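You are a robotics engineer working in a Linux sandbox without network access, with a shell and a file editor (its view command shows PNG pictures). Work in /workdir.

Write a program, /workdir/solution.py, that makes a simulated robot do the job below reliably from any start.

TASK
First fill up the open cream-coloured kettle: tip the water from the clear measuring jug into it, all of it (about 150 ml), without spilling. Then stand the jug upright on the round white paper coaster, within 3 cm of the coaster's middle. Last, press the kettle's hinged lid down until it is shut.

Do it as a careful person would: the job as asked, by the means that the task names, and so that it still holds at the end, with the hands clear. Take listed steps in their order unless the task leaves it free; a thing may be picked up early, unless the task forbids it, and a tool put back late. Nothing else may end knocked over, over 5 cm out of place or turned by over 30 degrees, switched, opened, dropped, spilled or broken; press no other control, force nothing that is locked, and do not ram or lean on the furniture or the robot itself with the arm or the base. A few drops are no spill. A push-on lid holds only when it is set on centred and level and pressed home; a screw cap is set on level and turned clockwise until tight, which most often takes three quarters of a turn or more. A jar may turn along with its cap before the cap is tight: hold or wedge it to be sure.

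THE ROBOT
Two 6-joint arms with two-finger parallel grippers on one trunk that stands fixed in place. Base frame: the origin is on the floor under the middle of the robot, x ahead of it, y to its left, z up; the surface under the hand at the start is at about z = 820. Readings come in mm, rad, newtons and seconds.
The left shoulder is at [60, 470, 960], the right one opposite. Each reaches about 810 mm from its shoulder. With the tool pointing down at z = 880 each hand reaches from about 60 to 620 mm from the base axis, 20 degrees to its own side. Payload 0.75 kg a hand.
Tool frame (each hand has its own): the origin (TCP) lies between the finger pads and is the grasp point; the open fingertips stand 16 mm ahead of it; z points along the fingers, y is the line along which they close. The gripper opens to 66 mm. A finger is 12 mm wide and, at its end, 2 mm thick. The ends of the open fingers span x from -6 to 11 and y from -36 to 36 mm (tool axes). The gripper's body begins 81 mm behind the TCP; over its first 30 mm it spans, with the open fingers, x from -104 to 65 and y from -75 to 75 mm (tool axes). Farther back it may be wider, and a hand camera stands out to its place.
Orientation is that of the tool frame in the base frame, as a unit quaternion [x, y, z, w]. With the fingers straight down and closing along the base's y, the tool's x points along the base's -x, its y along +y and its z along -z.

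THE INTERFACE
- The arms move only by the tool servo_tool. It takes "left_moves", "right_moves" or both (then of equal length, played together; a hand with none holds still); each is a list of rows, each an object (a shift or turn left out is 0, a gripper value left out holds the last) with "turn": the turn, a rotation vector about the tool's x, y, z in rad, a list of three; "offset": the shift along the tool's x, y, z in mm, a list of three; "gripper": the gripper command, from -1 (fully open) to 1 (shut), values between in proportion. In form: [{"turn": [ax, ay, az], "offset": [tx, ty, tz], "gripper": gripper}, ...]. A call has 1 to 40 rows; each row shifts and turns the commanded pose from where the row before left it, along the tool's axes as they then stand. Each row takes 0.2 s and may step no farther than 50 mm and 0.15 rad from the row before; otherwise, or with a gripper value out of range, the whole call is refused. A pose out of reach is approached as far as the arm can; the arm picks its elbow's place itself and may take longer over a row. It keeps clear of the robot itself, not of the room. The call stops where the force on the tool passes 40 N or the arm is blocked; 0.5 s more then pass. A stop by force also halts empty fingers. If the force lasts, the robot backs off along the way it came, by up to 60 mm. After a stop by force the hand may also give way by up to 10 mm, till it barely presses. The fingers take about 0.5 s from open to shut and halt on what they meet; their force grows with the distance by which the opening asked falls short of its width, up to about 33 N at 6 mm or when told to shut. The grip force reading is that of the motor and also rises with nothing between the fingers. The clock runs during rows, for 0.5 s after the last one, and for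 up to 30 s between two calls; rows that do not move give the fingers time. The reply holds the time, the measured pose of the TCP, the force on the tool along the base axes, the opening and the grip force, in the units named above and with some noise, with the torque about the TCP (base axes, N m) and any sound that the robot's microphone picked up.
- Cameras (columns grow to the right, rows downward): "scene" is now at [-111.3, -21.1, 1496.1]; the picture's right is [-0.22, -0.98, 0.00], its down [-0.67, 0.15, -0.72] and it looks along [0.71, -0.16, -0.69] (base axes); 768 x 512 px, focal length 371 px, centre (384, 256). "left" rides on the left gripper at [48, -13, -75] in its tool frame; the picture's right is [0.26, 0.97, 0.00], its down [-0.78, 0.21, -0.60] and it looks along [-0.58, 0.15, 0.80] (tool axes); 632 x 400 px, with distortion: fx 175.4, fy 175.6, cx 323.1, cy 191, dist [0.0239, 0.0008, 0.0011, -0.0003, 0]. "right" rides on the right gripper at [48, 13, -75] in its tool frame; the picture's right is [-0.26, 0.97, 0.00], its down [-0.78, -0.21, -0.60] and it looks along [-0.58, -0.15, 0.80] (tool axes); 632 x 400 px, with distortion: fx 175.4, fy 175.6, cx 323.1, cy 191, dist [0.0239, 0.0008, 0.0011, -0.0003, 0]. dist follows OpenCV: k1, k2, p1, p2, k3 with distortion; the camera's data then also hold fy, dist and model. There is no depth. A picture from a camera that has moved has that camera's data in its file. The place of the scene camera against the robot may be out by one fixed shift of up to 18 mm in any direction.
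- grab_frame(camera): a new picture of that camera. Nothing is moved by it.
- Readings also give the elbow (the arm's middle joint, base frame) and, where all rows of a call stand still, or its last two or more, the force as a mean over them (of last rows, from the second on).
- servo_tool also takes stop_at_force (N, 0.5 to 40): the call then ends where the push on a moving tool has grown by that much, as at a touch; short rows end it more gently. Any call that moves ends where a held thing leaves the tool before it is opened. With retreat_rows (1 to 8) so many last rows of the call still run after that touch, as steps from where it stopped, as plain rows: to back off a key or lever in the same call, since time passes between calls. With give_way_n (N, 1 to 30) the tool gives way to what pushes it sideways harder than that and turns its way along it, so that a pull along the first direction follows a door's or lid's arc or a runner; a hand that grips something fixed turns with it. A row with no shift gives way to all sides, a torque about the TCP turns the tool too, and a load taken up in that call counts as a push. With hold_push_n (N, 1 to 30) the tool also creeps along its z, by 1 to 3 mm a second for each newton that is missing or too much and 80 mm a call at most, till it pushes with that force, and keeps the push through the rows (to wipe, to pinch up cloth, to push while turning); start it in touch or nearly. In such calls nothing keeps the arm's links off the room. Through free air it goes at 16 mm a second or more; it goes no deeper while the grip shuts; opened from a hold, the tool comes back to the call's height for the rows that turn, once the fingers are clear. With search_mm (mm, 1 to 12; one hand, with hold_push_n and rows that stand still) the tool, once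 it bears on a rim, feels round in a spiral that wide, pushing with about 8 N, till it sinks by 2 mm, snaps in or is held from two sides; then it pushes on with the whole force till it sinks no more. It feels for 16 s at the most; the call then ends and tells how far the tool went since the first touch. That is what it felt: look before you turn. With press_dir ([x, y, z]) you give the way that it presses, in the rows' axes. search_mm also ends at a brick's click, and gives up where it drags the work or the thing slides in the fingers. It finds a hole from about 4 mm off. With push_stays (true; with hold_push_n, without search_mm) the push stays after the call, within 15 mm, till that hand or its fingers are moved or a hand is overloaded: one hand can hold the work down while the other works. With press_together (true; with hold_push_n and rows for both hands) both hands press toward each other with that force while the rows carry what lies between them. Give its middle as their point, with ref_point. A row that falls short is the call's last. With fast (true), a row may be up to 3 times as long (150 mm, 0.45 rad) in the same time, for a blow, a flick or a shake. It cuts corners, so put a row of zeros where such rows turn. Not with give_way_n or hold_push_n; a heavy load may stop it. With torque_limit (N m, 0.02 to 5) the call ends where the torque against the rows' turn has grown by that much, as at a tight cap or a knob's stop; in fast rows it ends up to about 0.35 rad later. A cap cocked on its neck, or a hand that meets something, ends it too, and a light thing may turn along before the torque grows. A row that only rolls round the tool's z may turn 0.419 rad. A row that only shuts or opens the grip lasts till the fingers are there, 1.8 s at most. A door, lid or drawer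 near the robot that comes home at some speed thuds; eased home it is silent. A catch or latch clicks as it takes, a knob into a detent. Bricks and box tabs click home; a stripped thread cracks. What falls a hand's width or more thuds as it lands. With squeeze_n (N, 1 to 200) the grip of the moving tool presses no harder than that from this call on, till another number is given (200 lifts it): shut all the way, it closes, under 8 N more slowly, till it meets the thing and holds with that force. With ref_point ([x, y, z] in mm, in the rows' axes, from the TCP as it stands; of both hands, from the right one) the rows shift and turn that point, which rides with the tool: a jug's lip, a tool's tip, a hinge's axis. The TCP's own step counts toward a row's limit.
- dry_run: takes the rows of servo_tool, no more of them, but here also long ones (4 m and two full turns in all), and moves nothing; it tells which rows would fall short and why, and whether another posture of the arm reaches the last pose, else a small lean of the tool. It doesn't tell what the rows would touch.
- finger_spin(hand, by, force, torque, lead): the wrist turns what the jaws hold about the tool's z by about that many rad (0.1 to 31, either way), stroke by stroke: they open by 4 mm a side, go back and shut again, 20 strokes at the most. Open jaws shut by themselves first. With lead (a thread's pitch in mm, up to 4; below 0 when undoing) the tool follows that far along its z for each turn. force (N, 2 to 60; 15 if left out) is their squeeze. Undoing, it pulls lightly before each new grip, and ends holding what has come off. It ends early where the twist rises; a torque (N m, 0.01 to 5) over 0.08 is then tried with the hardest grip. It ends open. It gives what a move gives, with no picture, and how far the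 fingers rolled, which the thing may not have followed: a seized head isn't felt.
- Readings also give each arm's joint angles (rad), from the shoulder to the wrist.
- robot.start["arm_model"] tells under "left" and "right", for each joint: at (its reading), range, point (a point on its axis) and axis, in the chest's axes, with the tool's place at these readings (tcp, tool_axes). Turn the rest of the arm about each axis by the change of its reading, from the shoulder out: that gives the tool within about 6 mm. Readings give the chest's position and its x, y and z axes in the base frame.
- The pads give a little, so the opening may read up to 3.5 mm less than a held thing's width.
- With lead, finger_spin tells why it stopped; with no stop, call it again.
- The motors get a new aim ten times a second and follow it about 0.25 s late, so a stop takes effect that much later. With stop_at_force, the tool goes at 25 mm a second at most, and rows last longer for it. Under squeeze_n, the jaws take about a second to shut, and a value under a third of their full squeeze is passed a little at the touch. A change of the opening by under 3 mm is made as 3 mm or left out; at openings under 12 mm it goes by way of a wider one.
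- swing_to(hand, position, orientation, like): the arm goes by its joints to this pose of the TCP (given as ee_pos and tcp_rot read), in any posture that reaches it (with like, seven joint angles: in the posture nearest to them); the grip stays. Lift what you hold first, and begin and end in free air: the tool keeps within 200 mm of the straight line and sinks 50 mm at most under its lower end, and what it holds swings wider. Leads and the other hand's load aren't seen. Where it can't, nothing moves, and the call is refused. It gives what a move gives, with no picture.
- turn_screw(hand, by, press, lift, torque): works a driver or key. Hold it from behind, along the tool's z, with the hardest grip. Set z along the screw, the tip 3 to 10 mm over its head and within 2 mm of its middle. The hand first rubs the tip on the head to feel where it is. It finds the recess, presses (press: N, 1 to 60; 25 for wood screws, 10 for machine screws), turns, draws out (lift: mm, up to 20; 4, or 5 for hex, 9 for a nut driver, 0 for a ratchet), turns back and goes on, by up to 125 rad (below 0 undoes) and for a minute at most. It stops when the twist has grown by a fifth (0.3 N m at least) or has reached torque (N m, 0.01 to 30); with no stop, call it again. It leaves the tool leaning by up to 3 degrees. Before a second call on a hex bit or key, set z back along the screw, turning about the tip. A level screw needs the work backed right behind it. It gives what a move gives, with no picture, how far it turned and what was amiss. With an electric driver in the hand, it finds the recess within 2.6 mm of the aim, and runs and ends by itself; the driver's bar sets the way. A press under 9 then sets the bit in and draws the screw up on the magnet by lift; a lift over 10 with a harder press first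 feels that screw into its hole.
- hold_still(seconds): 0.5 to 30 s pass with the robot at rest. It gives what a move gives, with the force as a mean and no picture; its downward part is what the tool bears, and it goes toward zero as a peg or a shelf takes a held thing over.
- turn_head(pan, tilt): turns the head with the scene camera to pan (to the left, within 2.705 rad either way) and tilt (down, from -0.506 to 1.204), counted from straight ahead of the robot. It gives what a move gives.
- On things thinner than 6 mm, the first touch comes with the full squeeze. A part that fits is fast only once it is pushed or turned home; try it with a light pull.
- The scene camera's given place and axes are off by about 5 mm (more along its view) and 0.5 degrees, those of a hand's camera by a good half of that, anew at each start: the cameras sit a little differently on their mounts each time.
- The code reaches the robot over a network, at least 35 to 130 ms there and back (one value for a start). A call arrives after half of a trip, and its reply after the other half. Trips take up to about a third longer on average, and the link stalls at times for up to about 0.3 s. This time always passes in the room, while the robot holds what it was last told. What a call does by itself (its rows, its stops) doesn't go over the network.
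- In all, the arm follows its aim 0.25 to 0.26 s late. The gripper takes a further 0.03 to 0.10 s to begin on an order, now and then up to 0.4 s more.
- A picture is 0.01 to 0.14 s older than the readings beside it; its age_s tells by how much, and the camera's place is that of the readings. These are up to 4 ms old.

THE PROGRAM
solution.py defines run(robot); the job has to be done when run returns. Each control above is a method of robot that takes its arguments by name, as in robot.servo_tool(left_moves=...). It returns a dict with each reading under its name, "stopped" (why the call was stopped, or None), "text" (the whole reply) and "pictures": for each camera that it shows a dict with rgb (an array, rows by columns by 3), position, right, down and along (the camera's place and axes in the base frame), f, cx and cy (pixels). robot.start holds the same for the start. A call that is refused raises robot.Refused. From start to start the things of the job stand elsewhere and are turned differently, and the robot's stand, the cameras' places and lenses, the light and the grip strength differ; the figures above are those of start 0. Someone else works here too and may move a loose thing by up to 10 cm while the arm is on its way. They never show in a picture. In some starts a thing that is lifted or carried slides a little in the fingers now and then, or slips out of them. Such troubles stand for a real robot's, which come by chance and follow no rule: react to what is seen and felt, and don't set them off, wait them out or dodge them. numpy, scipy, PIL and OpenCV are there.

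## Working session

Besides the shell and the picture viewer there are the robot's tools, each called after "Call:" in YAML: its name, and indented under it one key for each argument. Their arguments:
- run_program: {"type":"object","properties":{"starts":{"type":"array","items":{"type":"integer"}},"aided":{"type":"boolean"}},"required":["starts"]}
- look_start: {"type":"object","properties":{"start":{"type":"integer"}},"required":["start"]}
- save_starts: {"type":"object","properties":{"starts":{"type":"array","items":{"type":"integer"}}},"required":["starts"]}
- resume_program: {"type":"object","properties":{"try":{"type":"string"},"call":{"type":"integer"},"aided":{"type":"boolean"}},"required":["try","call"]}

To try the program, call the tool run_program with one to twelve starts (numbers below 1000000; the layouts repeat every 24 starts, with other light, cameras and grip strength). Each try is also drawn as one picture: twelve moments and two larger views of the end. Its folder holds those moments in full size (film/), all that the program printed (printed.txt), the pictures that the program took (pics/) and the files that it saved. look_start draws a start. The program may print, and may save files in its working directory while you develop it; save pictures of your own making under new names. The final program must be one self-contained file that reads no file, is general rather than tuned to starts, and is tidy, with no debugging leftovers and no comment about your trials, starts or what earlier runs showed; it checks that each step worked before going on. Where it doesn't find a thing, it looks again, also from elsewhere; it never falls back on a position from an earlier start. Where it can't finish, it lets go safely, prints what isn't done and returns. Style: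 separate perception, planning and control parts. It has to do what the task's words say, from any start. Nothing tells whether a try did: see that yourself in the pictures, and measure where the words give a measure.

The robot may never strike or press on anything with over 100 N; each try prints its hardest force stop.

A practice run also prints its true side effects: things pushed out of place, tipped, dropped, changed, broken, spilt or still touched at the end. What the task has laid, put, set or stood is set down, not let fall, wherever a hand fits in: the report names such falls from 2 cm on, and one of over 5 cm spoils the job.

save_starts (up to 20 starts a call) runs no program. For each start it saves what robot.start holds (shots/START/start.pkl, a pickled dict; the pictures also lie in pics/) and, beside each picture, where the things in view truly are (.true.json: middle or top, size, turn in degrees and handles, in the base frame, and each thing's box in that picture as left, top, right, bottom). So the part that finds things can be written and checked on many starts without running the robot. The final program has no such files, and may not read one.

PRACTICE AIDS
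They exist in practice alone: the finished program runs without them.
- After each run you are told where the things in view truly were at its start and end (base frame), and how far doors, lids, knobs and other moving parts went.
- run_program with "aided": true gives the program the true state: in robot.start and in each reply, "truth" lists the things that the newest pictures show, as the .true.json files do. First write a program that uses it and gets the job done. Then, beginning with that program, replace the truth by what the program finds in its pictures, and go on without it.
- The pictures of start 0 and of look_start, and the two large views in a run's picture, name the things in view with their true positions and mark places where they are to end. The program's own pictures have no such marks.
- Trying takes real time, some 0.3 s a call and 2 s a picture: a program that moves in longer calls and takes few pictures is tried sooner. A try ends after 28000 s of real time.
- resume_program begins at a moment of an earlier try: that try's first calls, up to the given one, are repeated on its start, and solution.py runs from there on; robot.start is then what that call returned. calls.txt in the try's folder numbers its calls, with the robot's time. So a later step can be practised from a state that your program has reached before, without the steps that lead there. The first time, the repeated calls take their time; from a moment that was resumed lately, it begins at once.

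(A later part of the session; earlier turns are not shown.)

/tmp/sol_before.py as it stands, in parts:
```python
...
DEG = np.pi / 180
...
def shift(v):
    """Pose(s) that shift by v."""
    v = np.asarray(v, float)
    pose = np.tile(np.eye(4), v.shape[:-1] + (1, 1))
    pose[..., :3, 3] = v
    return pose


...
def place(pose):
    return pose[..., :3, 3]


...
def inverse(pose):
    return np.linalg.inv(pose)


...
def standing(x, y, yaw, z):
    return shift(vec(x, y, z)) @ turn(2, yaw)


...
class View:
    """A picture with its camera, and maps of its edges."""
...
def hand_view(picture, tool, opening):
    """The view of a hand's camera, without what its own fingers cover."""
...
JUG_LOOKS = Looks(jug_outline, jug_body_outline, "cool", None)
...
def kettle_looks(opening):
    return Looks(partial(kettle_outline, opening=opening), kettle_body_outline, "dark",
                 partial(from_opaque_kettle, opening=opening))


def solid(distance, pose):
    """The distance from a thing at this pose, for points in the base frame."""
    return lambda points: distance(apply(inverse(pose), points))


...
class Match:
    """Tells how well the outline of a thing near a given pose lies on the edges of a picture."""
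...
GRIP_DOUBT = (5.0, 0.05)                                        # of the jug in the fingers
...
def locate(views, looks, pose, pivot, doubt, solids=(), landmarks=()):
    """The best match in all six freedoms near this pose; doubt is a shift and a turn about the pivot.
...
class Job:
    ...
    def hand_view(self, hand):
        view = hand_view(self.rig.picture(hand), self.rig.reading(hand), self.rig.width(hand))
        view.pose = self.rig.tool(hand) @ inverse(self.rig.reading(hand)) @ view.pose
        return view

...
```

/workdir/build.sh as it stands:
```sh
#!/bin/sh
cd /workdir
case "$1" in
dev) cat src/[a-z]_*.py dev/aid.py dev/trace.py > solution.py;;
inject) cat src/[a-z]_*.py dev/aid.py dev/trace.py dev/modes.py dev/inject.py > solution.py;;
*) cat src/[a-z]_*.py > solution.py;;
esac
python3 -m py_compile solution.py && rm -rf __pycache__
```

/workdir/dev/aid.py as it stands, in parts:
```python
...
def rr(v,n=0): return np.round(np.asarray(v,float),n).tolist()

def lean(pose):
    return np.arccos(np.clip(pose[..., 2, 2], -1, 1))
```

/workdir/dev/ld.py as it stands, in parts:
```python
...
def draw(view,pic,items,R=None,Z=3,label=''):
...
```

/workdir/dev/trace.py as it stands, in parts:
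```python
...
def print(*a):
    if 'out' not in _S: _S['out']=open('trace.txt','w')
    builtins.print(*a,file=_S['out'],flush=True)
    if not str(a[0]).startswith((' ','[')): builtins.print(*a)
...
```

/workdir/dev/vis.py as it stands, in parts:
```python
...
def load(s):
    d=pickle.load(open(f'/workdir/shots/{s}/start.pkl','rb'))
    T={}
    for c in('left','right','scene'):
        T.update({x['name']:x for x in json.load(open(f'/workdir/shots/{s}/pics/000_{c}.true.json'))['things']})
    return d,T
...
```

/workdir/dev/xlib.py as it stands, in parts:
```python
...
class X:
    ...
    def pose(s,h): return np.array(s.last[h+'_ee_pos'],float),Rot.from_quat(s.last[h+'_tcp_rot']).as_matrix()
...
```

View /workdir/m1.png

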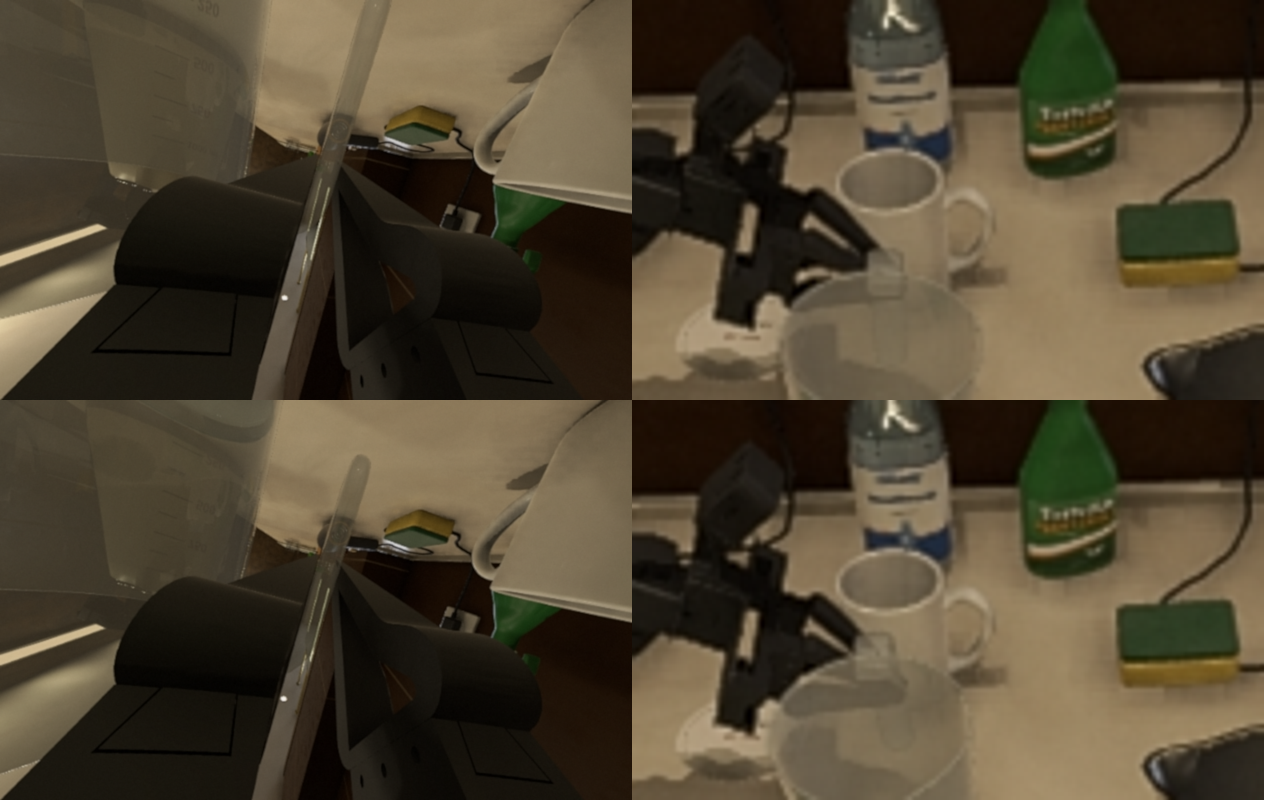

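```bash
cd /workdir && cp -r src src_v030 && cp solution.py /workdir/dev/solution_v030.py && ./build.sh dev && cat dev/inject.py dev/modes.py
```

```text
# ---- development fault injection (not part of the final program)
_KETTLES={(475,-147):0,(489,-226):1,(377,-82):2,(377,-73):3,(407,-145):4,(390,-161):5,(373,-79):6,(516,-170):7,(447,-123):8,(342,-118):9,(493,-148):10,(306,-190):11,(543,-237):12,(473,-65):13,(355,-161):14,(374,-128):15,(416,-77):16,(394,-77):17,(358,-115):18,(456,-77):19,(386,-123):20,(419,-171):21,(403,-117):22,(390,-128):23}
def _mode():
    if 'mode' not in _S:
        c=[t for t in _S['spy'].start['truth'] if t['name']=='kettle'][0]['centre']
        _S['mode']=MODES[min(_KETTLES.items(),key=lambda kv:np.hypot(kv[0][0]-c[0],kv[0][1]-c[1]))[1]]; print('INJECT',_S['mode'])
    return _S['mode']
def _once(*names):
    if _mode()[0] in names and not _S.get('fired'):
        _S['fired']=1; print('  injected now'); return _mode()
def _fake(P,m): return shift([m[1],m[2],0])@P@turn(2,m[3]*DEG)
def _pre(name,modes,what):
    f=globals()[name]
    def g(first,*a):
        w=_S['job'].world; m=_once(*modes)
        if m: setattr(w,what(m),_fake(getattr(w,what(m)),m)); 
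        if m and isinstance(first,Space): first.kettle=w.kettle
        return f(first,*a)
    globals()[name]=g
_pre('plan_pour',('jug','kettle0'),lambda m:m[0].rstrip('0'))
_pre('choose_pour',('kettle1',),lambda m:'kettle')
_pre('plan_lid',('kettle2',),lambda m:'kettle')
_pre('plan_onto_coaster',('coaster',),lambda m:'coaster')
_pre('plan_to_coaster',('coaster2','jug2'),lambda m:m[0].rstrip('2'))
_uc=World.update_coaster
def _uc2(self,view,jug):
    if _mode()[0]=='nocoaster' and view.dist is None and self.coaster is None: return
    _uc(self,view,jug)
World.update_coaster=_uc2
def _loosen(job,width,rows):
    h=job.holder; g=lambda w:{'gripper':float(np.clip(1-w/33,-1,1))}
    job.rig.state=job.rig.robot.servo_tool(**{h+'_moves':[g(width)]*rows+[g(0)]*4})
def _bc(self,path):
    full=not _S.get('poured')
    m=_once('slide_full' if full else 'slide_empty')
    if m: _loosen(self,self.rig.width(self.holder)+m[1],m[2])
_wrap(Job,'carry',_bc)
_wrap(Job,'pour',None,lambda *a:_S.update(poured=1))
def _at(self,r,hand,grip):
    if _once('drop'):
        rig=self.rig; rig.set_fingers(hand,30); rig.follow(hand,rig.tool(hand)@shift([0,0,-45]),60,0.3); rig.set_fingers(hand,0)
        raise Trouble('stopped: something')
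_wrap(Job,'take',None,_at)
_wp=Job.watch_pour
def _wp2(self,*a):
    _S['wp']=_S.get('wp',0)+1
    if _mode()[0]=='pourstop' and _S['wp']==_mode()[1]+2 and _once('pourstop'):
        self.rig.aim[self.holder]=self.rig.reading(self.holder); self.rig.set_fingers(self.holder,0)
        raise Trouble('stopped: pretend')
    _wp(self,*a)
Job.watch_pour=_wp2
_cp=choose_pour
def choose_pour(*a): return None if _once('nopour') else _cp(*a)

_jr=joint_room
def joint_room(hand,tool,loaded=False):
    if 'spy' not in _S or _mode()[0]!='tangle': return _jr(hand,tool,loaded)
    q, _, span = posture(hand, tool)
    to_limit = np.minimum(q - JOINT_LOW, JOINT_HIGH - q).min(-1)
    return np.minimum.reduce([(597 - span) / (45 if loaded else 22), (to_limit - 0.05) / 0.2, (q[..., 4] - 0.2) / 0.25])
_ppv=plan_pour_vantage
def plan_pour_vantage(space,*a):
    if _mode()[0]!='tangle': return _ppv(space,*a)
    return _TANGLE
_TANGLE=shift([183.4, -359.2, 1073.2]); _TANGLE[:3,:3]=Rotation.from_quat([-0.599, 0.645, 0.011, 0.475]).as_matrix(); _TANGLE=shift([-3,3,-10])@_TANGLE
import collections
MODES=collections.defaultdict(lambda:('none',),{11:('tangle',)})
```

Call:
run_program:
  starts: [350]

```text
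start 350: the program ran to its end; ended at 197 s after 106 calls; force stops 0; side effects: none; picture: runs/038_start350/film.png
truly, at the start (base frame, mm): measuring jug middle [519.0, 83.0, 892.0], turned -90.0 degrees; kettle middle [355.0, -161.0, 918.0], turned -115.0 degrees; right coaster top [664.0, 221.0, 820.0], turned -77.0 degrees; kettle lid middle [346.0, -181.0, 1076.0], turned to 81.8 degrees (shut 0.0, open 82.0); cleaning cloth middle [397.0, 348.0, 823.0], its own corners [[287.0, 463.0, 823.0], [281.0, 245.0, 823.0], [501.0, 238.0, 823.0], [507.0, 456.0, 823.0]], 100% lying open; mirror cloth middle [397.0, 608.0, 823.0], its own corners [[287.0, 723.0, 823.0], [280.0, 506.0, 823.0], [500.0, 498.0, 823.0], [507.0, 715.0, 823.0]], 100% lying open; mug middle [580.0, 440.0, 867.0], turned -20.0 degrees
truly, at the end (base frame, mm): measuring jug middle [670.0, 238.0, 893.0], turned 101.0 degrees; kettle middle [355.0, -161.0, 918.0], turned -115.0 degrees; right coaster top [664.0, 221.0, 820.0], turned -77.0 degrees; kettle lid middle [367.0, -136.0, 1019.0], turned to -0.0 degrees (shut 0.0, open 82.0); cleaning cloth middle [397.0, 348.0, 823.0], its own corners [[287.0, 463.0, 823.0], [281.0, 245.0, 823.0], [501.0, 238.0, 823.0], [507.0, 456.0, 823.0]], 100% lying open; mirror cloth middle [397.0, 608.0, 823.0], its own corners [[287.0, 723.0, 823.0], [280.0, 506.0, 823.0], [500.0, 498.0, 823.0], [507.0, 715.0, 823.0]], 100% lying open; mug middle [580.0, 440.0, 867.0], turned -20.0 degrees
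truly, parts that move: kettle lid turns from 0 (shut) to 82 (open) degrees: 81.8 at the start, -0 to 81.8 on the way, -0 at the end; small spray bottle trigger turns from 0 (shut) to 20 (open) degrees: -0 at the start, -0 to -0 on the way, -0 at the end; top linen drawer slides from 0 (shut) to 360 (open) mm: 0 at the start, 0 to 0 on the way, 0 at the end; kettle switch turns from 0 (shut) to 14 (open) degrees: 0 at the start, 0 to 0 on the way, 0 at the end; hair dryer switch slides from 0 (shut) to 16 (open) mm: -0 at the start, -0 to -0 on the way, -0 at the end; make-up mirror arm turns from 0 (shut) to 60 (open) degrees: 60 at the start, 60 to 60 on the way, 60 at the end; make-up mirror turns from 0 (shut) to 35 (open) degrees: -0 at the start, -0 to -0 on the way, -0 at the end
Done: fill the kettle
Done: stand the jug on the coaster
Done: shut the lid
Done: see that the jug is still on the coaster
```

```bash
cd /workdir && ./build.sh && awk '/ take /{c++} c==2' runs/038_start350/trace.txt | head -48 | cut -c1-170; cat runs/038_start350/calls.txt | sed -n 36,52p | tr '\n' ';'
```

```text
[31 t55.2] take left g[8]
[31 t55.2] steer_in 
      32 follow left err [-0.2, -0.7, -1.8, -0.1, 0.0, -0.3] lag [-1.0, -1.0, -1.0] F [-8.0, 3.0, 4.0] w 29.8
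      33 locate jug x1 q0.47 [-0.7, -1.5, -0.6, -0.0, 0.4, -0.2]
      34 follow left err [-1.0, 0.4, -2.4, 0.1, 0.1, 0.2] lag [0.0, -1.0, 2.0] F [-18.0, 6.0, 7.0] w 29.8
      35 locate jug x1 q0.48 [0.5, -0.3, -0.2, 0.1, 0.0, -0.0]
      36 follow left err [0.7, -0.9, -1.1, 0.2, -0.2, -0.1] lag [-0.0, -0.0, 3.0] F [-19.0, 7.0, 6.0] w 29.8
      37 locate jug x1 q0.44 [0.9, -1.7, -0.4, -0.4, -0.0, 0.1]
      38 play left z 920.1 lag [-2.0, 0.0, 2.0] F [-5.0, 3.0, 5.0] w 9.2
      39 play left z 920.3 lag [-2.0, 0.0, 2.0] F [-5.0, 2.0, 2.0] w 30.3
      40 play left z 918.5 lag [-1.0, -1.0, 2.0] F [-19.0, 8.0, 5.0] w 30.3
      40 follow left err [-1.0, 0.9, -1.4, -0.0, -0.3, -0.1] lag [-1.0, -1.0, 2.0] F [-19.0, 8.0, 5.0] w 30.3
      41 play left z 918.5 lag [-1.0, -0.0, 2.0] F [-19.0, 8.0, 5.0] w 8.3
      42 locate jug x1 q0.51 [-0.7, -0.0, 0.0, -1.9, -0.2, 0.1]
        grip [-94.5, 9.2, 98.4] w 8.3
      43 follow left err [-0.2, -0.6, -7.6, 0.6, -1.3, -0.4] lag [-2.0, 1.0, 35.0] F [26.0, -8.0, -13.0] w 8.3
      44 locate jug x1 q0.58 [1.0, -1.7, 2.5, -2.8, -0.6, -2.8]
        grip [-93.3, 7.3, 96.1] w 8.3
    45 world K [371.0, -131.0, 64.0] J None C [674.0, 230.0, 0.0] 
[45 t73.1] pour (170.0, [15.0, -5.0, 239.0], 31.0)
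[45 t73.1] carry 
      46 follow left err [0.6, -2.3, -3.0, 1.1, -0.3, 0.2] lag [-10.0, 14.0, 32.0] F [12.0, -16.0, 2.0] w 8.3
      47 locate jug x1 q0.62 [1.3, -2.5, -1.0, 2.7, -0.4, 4.1]
        grip [-94.9, 4.8, 96.0] w 8.3
    48 world K [371.0, -131.0, 64.0] J None C [674.0, 230.0, 0.0] 
[48 t83.8] post_observer 
[48 t83.8] travel ('right', [514.0, -195.0, 1094.0], [-0.39, 0.92, -0.08])
      49 follow right err [0.8, -0.9, -0.6, -0.6, -0.1, -0.3] lag [-2.0, 1.0, 3.0] F [-25.0, -4.0, -4.0] w 66.0
    50 world K [371.0, -131.0, 64.0] J None C [673.0, 230.0, 0.0] 
      51 locate kettle x1 q0.59 [-2.5, -5.1, 7.0, 3.5, -4.7, 1.1]
      51 locate jug x2 q0.56 [14.2, -3.9, 13.0, -4.0, 2.2, -3.2]
      52 follow left err [2.0, -0.1, 0.1, -0.3, 0.4, -0.0] lag [-7.0, 10.0, 29.0] F [10.0, -17.0, -2.0] w 8.3
      53 locate jug x1 q0.71 [-0.8, 0.5, 0.3, -0.6, -0.1, 0.4]
        grip [-94.7, 5.8, 95.7] w 8.3
    54 world K [371.0, -131.0, 64.0] J None C [673.0, 230.0, 0.0] 
      55 locate kettle x1 q0.59 [-1.1, -0.4, 0.4, 0.2, -0.3, -0.0]
      55 locate jug x2 q0.39 [-1.8, 0.6, 4.7, 0.4, -1.3, -0.5]
      56 follow left err [0.2, -0.7, -10.2, 0.8, 0.4, -0.6] lag [-1.0, 2.0, 11.0] F [-7.0, 16.0, -7.0] w 8.3
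      57 locate jug x1 q0.60 [-0.4, 0.3, 0.2, -0.5, -0.2, 0.1]
        grip [-94.6, 6.3, 95.6] w 8.3
    58 world K [371.0, -131.0, 64.0] J None C [673.0, 230.0, 0.0] 
      59 locate kettle x1 q0.59 [-0.4, 0.1, -0.3, 0.1, 0.0, 0.1]
      59 locate jug x2 q0.41 [-2.9, 5.2, 1.2, 1.2, 0.3, -0.2]
      60 follow left err [0.4, -1.7, -2.6, -0.0, 0.2, 0.1] lag [-1.0, 3.0, 11.0] F [-7.0, 18.0, -7.0] w 8.3
      61 locate jug x1 q0.64 [0.4, 0.2, 0.0, -0.2, -0.1, 0.1]
        grip [-94.4, 6.1, 96.0] w 8.3
    62 world K [371.0, -131.0, 64.0] J None C [673.0, 230.0, 0.0] 
      63 locate kettle x1 q0.59 [-0.7, 0.1, -0.2, -0.0, -0.1, 0.0]
36 64.1 s servo_tool;37 64.1 s grab_frame;38 65.9 s servo_tool;39 67.9 s servo_tool;40 69.2 s servo_tool;41 70.8 s servo_tool;42 70.9 s grab_frame;43 73.1 s servo_tool;44 73.1 s grab_frame;45 73.4 s grab_frame;46 83.8 s servo_tool;47 83.8 s grab_frame;48 84.0 s grab_frame;49 91.4 s servo_tool;50 91.5 s grab_frame;51 91.8 s grab_frame;52 97.6 s servo_tool;
```

```bash
cd /workdir/dev && cat > g3.py <<'EOF'
from ld import *
from PIL import Image
d='../runs/030_start350/pics/'
def pic(n):
    p=json.load(open(d+n+'.json')); p['rgb']=np.array(Image.open(d+n+'.png').convert('RGB')); return p
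T0=shift([574.4,93.2,906.2]); T0[:3,:3]=Rotation.from_quat([0.599,0.601,-0.377,0.372]).as_matrix()
mount=inverse(T0)@View(pic('057_left')).pose
p=pic('057_left'); v=hand_view(p,T0,9.4)
f=locate([v],JUG_LOOKS,standing(495-11.5,96,np.pi-2*DEG,820),place(T0),(10.0,0.06)); f=locate([v],JUG_LOOKS,f.pose,place(T0),(4.0,0.02)); G=inverse(f.pose)@T0
p=pic('060_left'); T=View(p).pose@inverse(mount); v=hand_view(p,T,9.4); ims=[]
for s in (0,10,20,30,40):
    t=time.time(); f=locate([v],JUG_LOOKS,T@inverse(G)@shift([0,0,-s]),place(T),GRIP_DOUBT)
    print(s,'q%.2f'%f.quality,rr(place(inverse(f.pose)@T),1),'foot z',rr(place(f.pose)[2]-820,1),'lean',rr(lean(f.pose)/DEG),'%.2fs'%(time.time()-t))
    if s in(20,30): ims.append(draw(v,p,[(Match(v,JUG_LOOKS,f.pose),f.pose)],Z=1.5,label=str(s)))
cv2.imwrite('../m1.png',np.hstack(ims))
EOF
OMP_NUM_THREADS=1 python3 g3.py; cat r2.py | head -30
```

```text
0 q0.39 [-91.8, 3.3, 80.6] foot z 39.1 lean 1.0 0.15s
10 q0.33 [-93.4, 3.9, 94.0] foot z 21.9 lean 2.0 0.10s
20 q0.40 [-93.7, 3.7, 102.8] foot z 12.7 lean 3.0 0.11s
30 q0.43 [-94.0, 4.6, 114.8] foot z 0.6 lean 4.0 0.12s
40 q0.38 [-93.9, 7.5, 119.9] foot z -4.0 lean 2.0 0.12s
from ld import *
import os
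for d in sorted(glob.glob('/workdir/runs/01[3-8]*'))[int(sys.argv[1])::2]:
    try: L=pickle.load(open(d+'/log.pkl','rb'))
    except Exception as e: continue
    best={};stops=[];poured=None
    prev=None
    for i,(n,t,k,r) in enumerate(L):
        if n=='servo_tool':
            h='left' if 'left_moves' in k else 'right'
            s=posture(h,tool_of(r,h))[2];F=norm(np.array(r[h+'_contact_force']))
            if r[h+'_grip_width']<13 and r[h+'_grip_width']>0.7 and t not in('press_lid','shut_lid'):
                best[h]=max(best.get(h,(0,0)),(int(s),int(F),t))
            if r['stopped']: stops.append((t,h,int(s)))
    print(os.path.basename(d),int(d.split('start')[1])%24,best,stops[:4],flush=True)
```

View /workdir/m1.png

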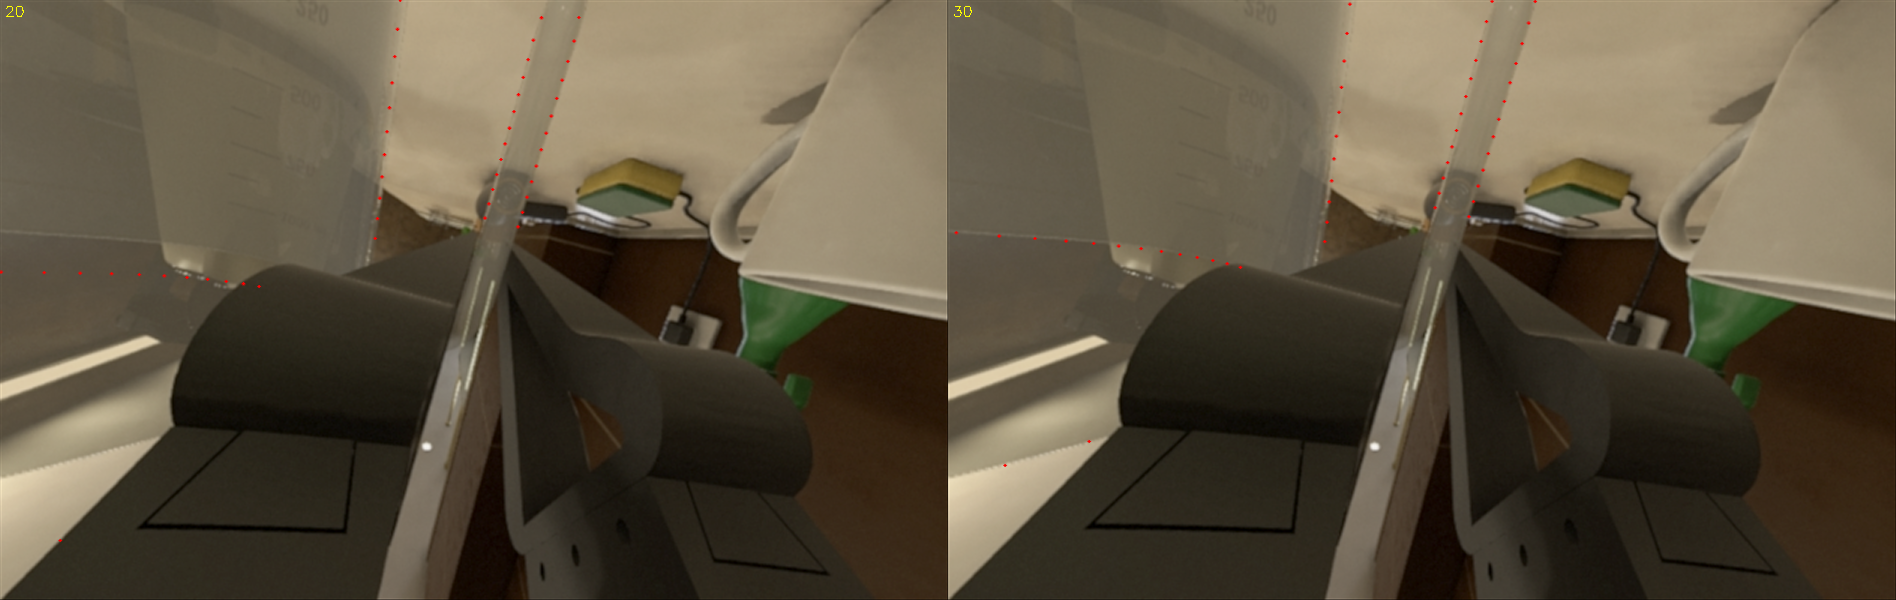

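```bash
cd /workdir/dev && cat > g4.py <<'EOF'
from ld import *
import os
def mkview(L,pv):
    (i,c),pose,bits=pv; v=View(L[i][3]['pictures'][c]); v.pose=pose
    v.clear=np.unpackbits(bits)[:v.clear.size].reshape(v.clear.shape).astype(np.uint8); return v
out=[]
for d in sorted(glob.glob('../runs/01[578]*')+glob.glob('../runs/02[0235]*')+glob.glob('../runs/038*'))[int(sys.argv[1])::2]:
    try: L=pickle.load(open(d+'/log.pkl','rb')); F=pickle.load(open(d+'/fits.pkl','rb'))
    except Exception as e: continue
    for k,f in enumerate(F):
        if f['what']=='jug' and f['doubt']==GRIP_DOUBT:
            v=mkview(L,f['views'][0]); solids=[solid(kettle_looks(f['opening']).opaque,f['kettle'])]
            row=[]
            for s in (-30,-20,-10,0,10,20,30):
                g=locate([v],JUG_LOOKS,f['found']@shift([0,0,-s]),f['pivot'],GRIP_DOUBT,solids)
                m=Match(v,JUG_LOOKS,g.pose,solids)
                row.append((g.quality,m.length,place(inverse(g.pose)@shift(f['pivot']))[2]-place(inverse(f['found'])@shift(f['pivot']))[2]))
            p=place(inverse(f['found'])@shift(f['pivot'])); cam=place(inverse(f['found'])@v.pose)
            out.append((os.path.basename(d),f['n'],f['tag'],p,cam,lean(f['found']),np.array(row)))
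pickle.dump(out,open('/tmp/g4_%s.pkl'%sys.argv[1],'wb')); print(len(out))
EOF
(OMP_NUM_THREADS=1 timeout 570 python3 g4.py 0 &  OMP_NUM_THREADS=1 timeout 570 python3 g4.py 1; wait) 2>&1 | tail -5
```

```text
276
319
```

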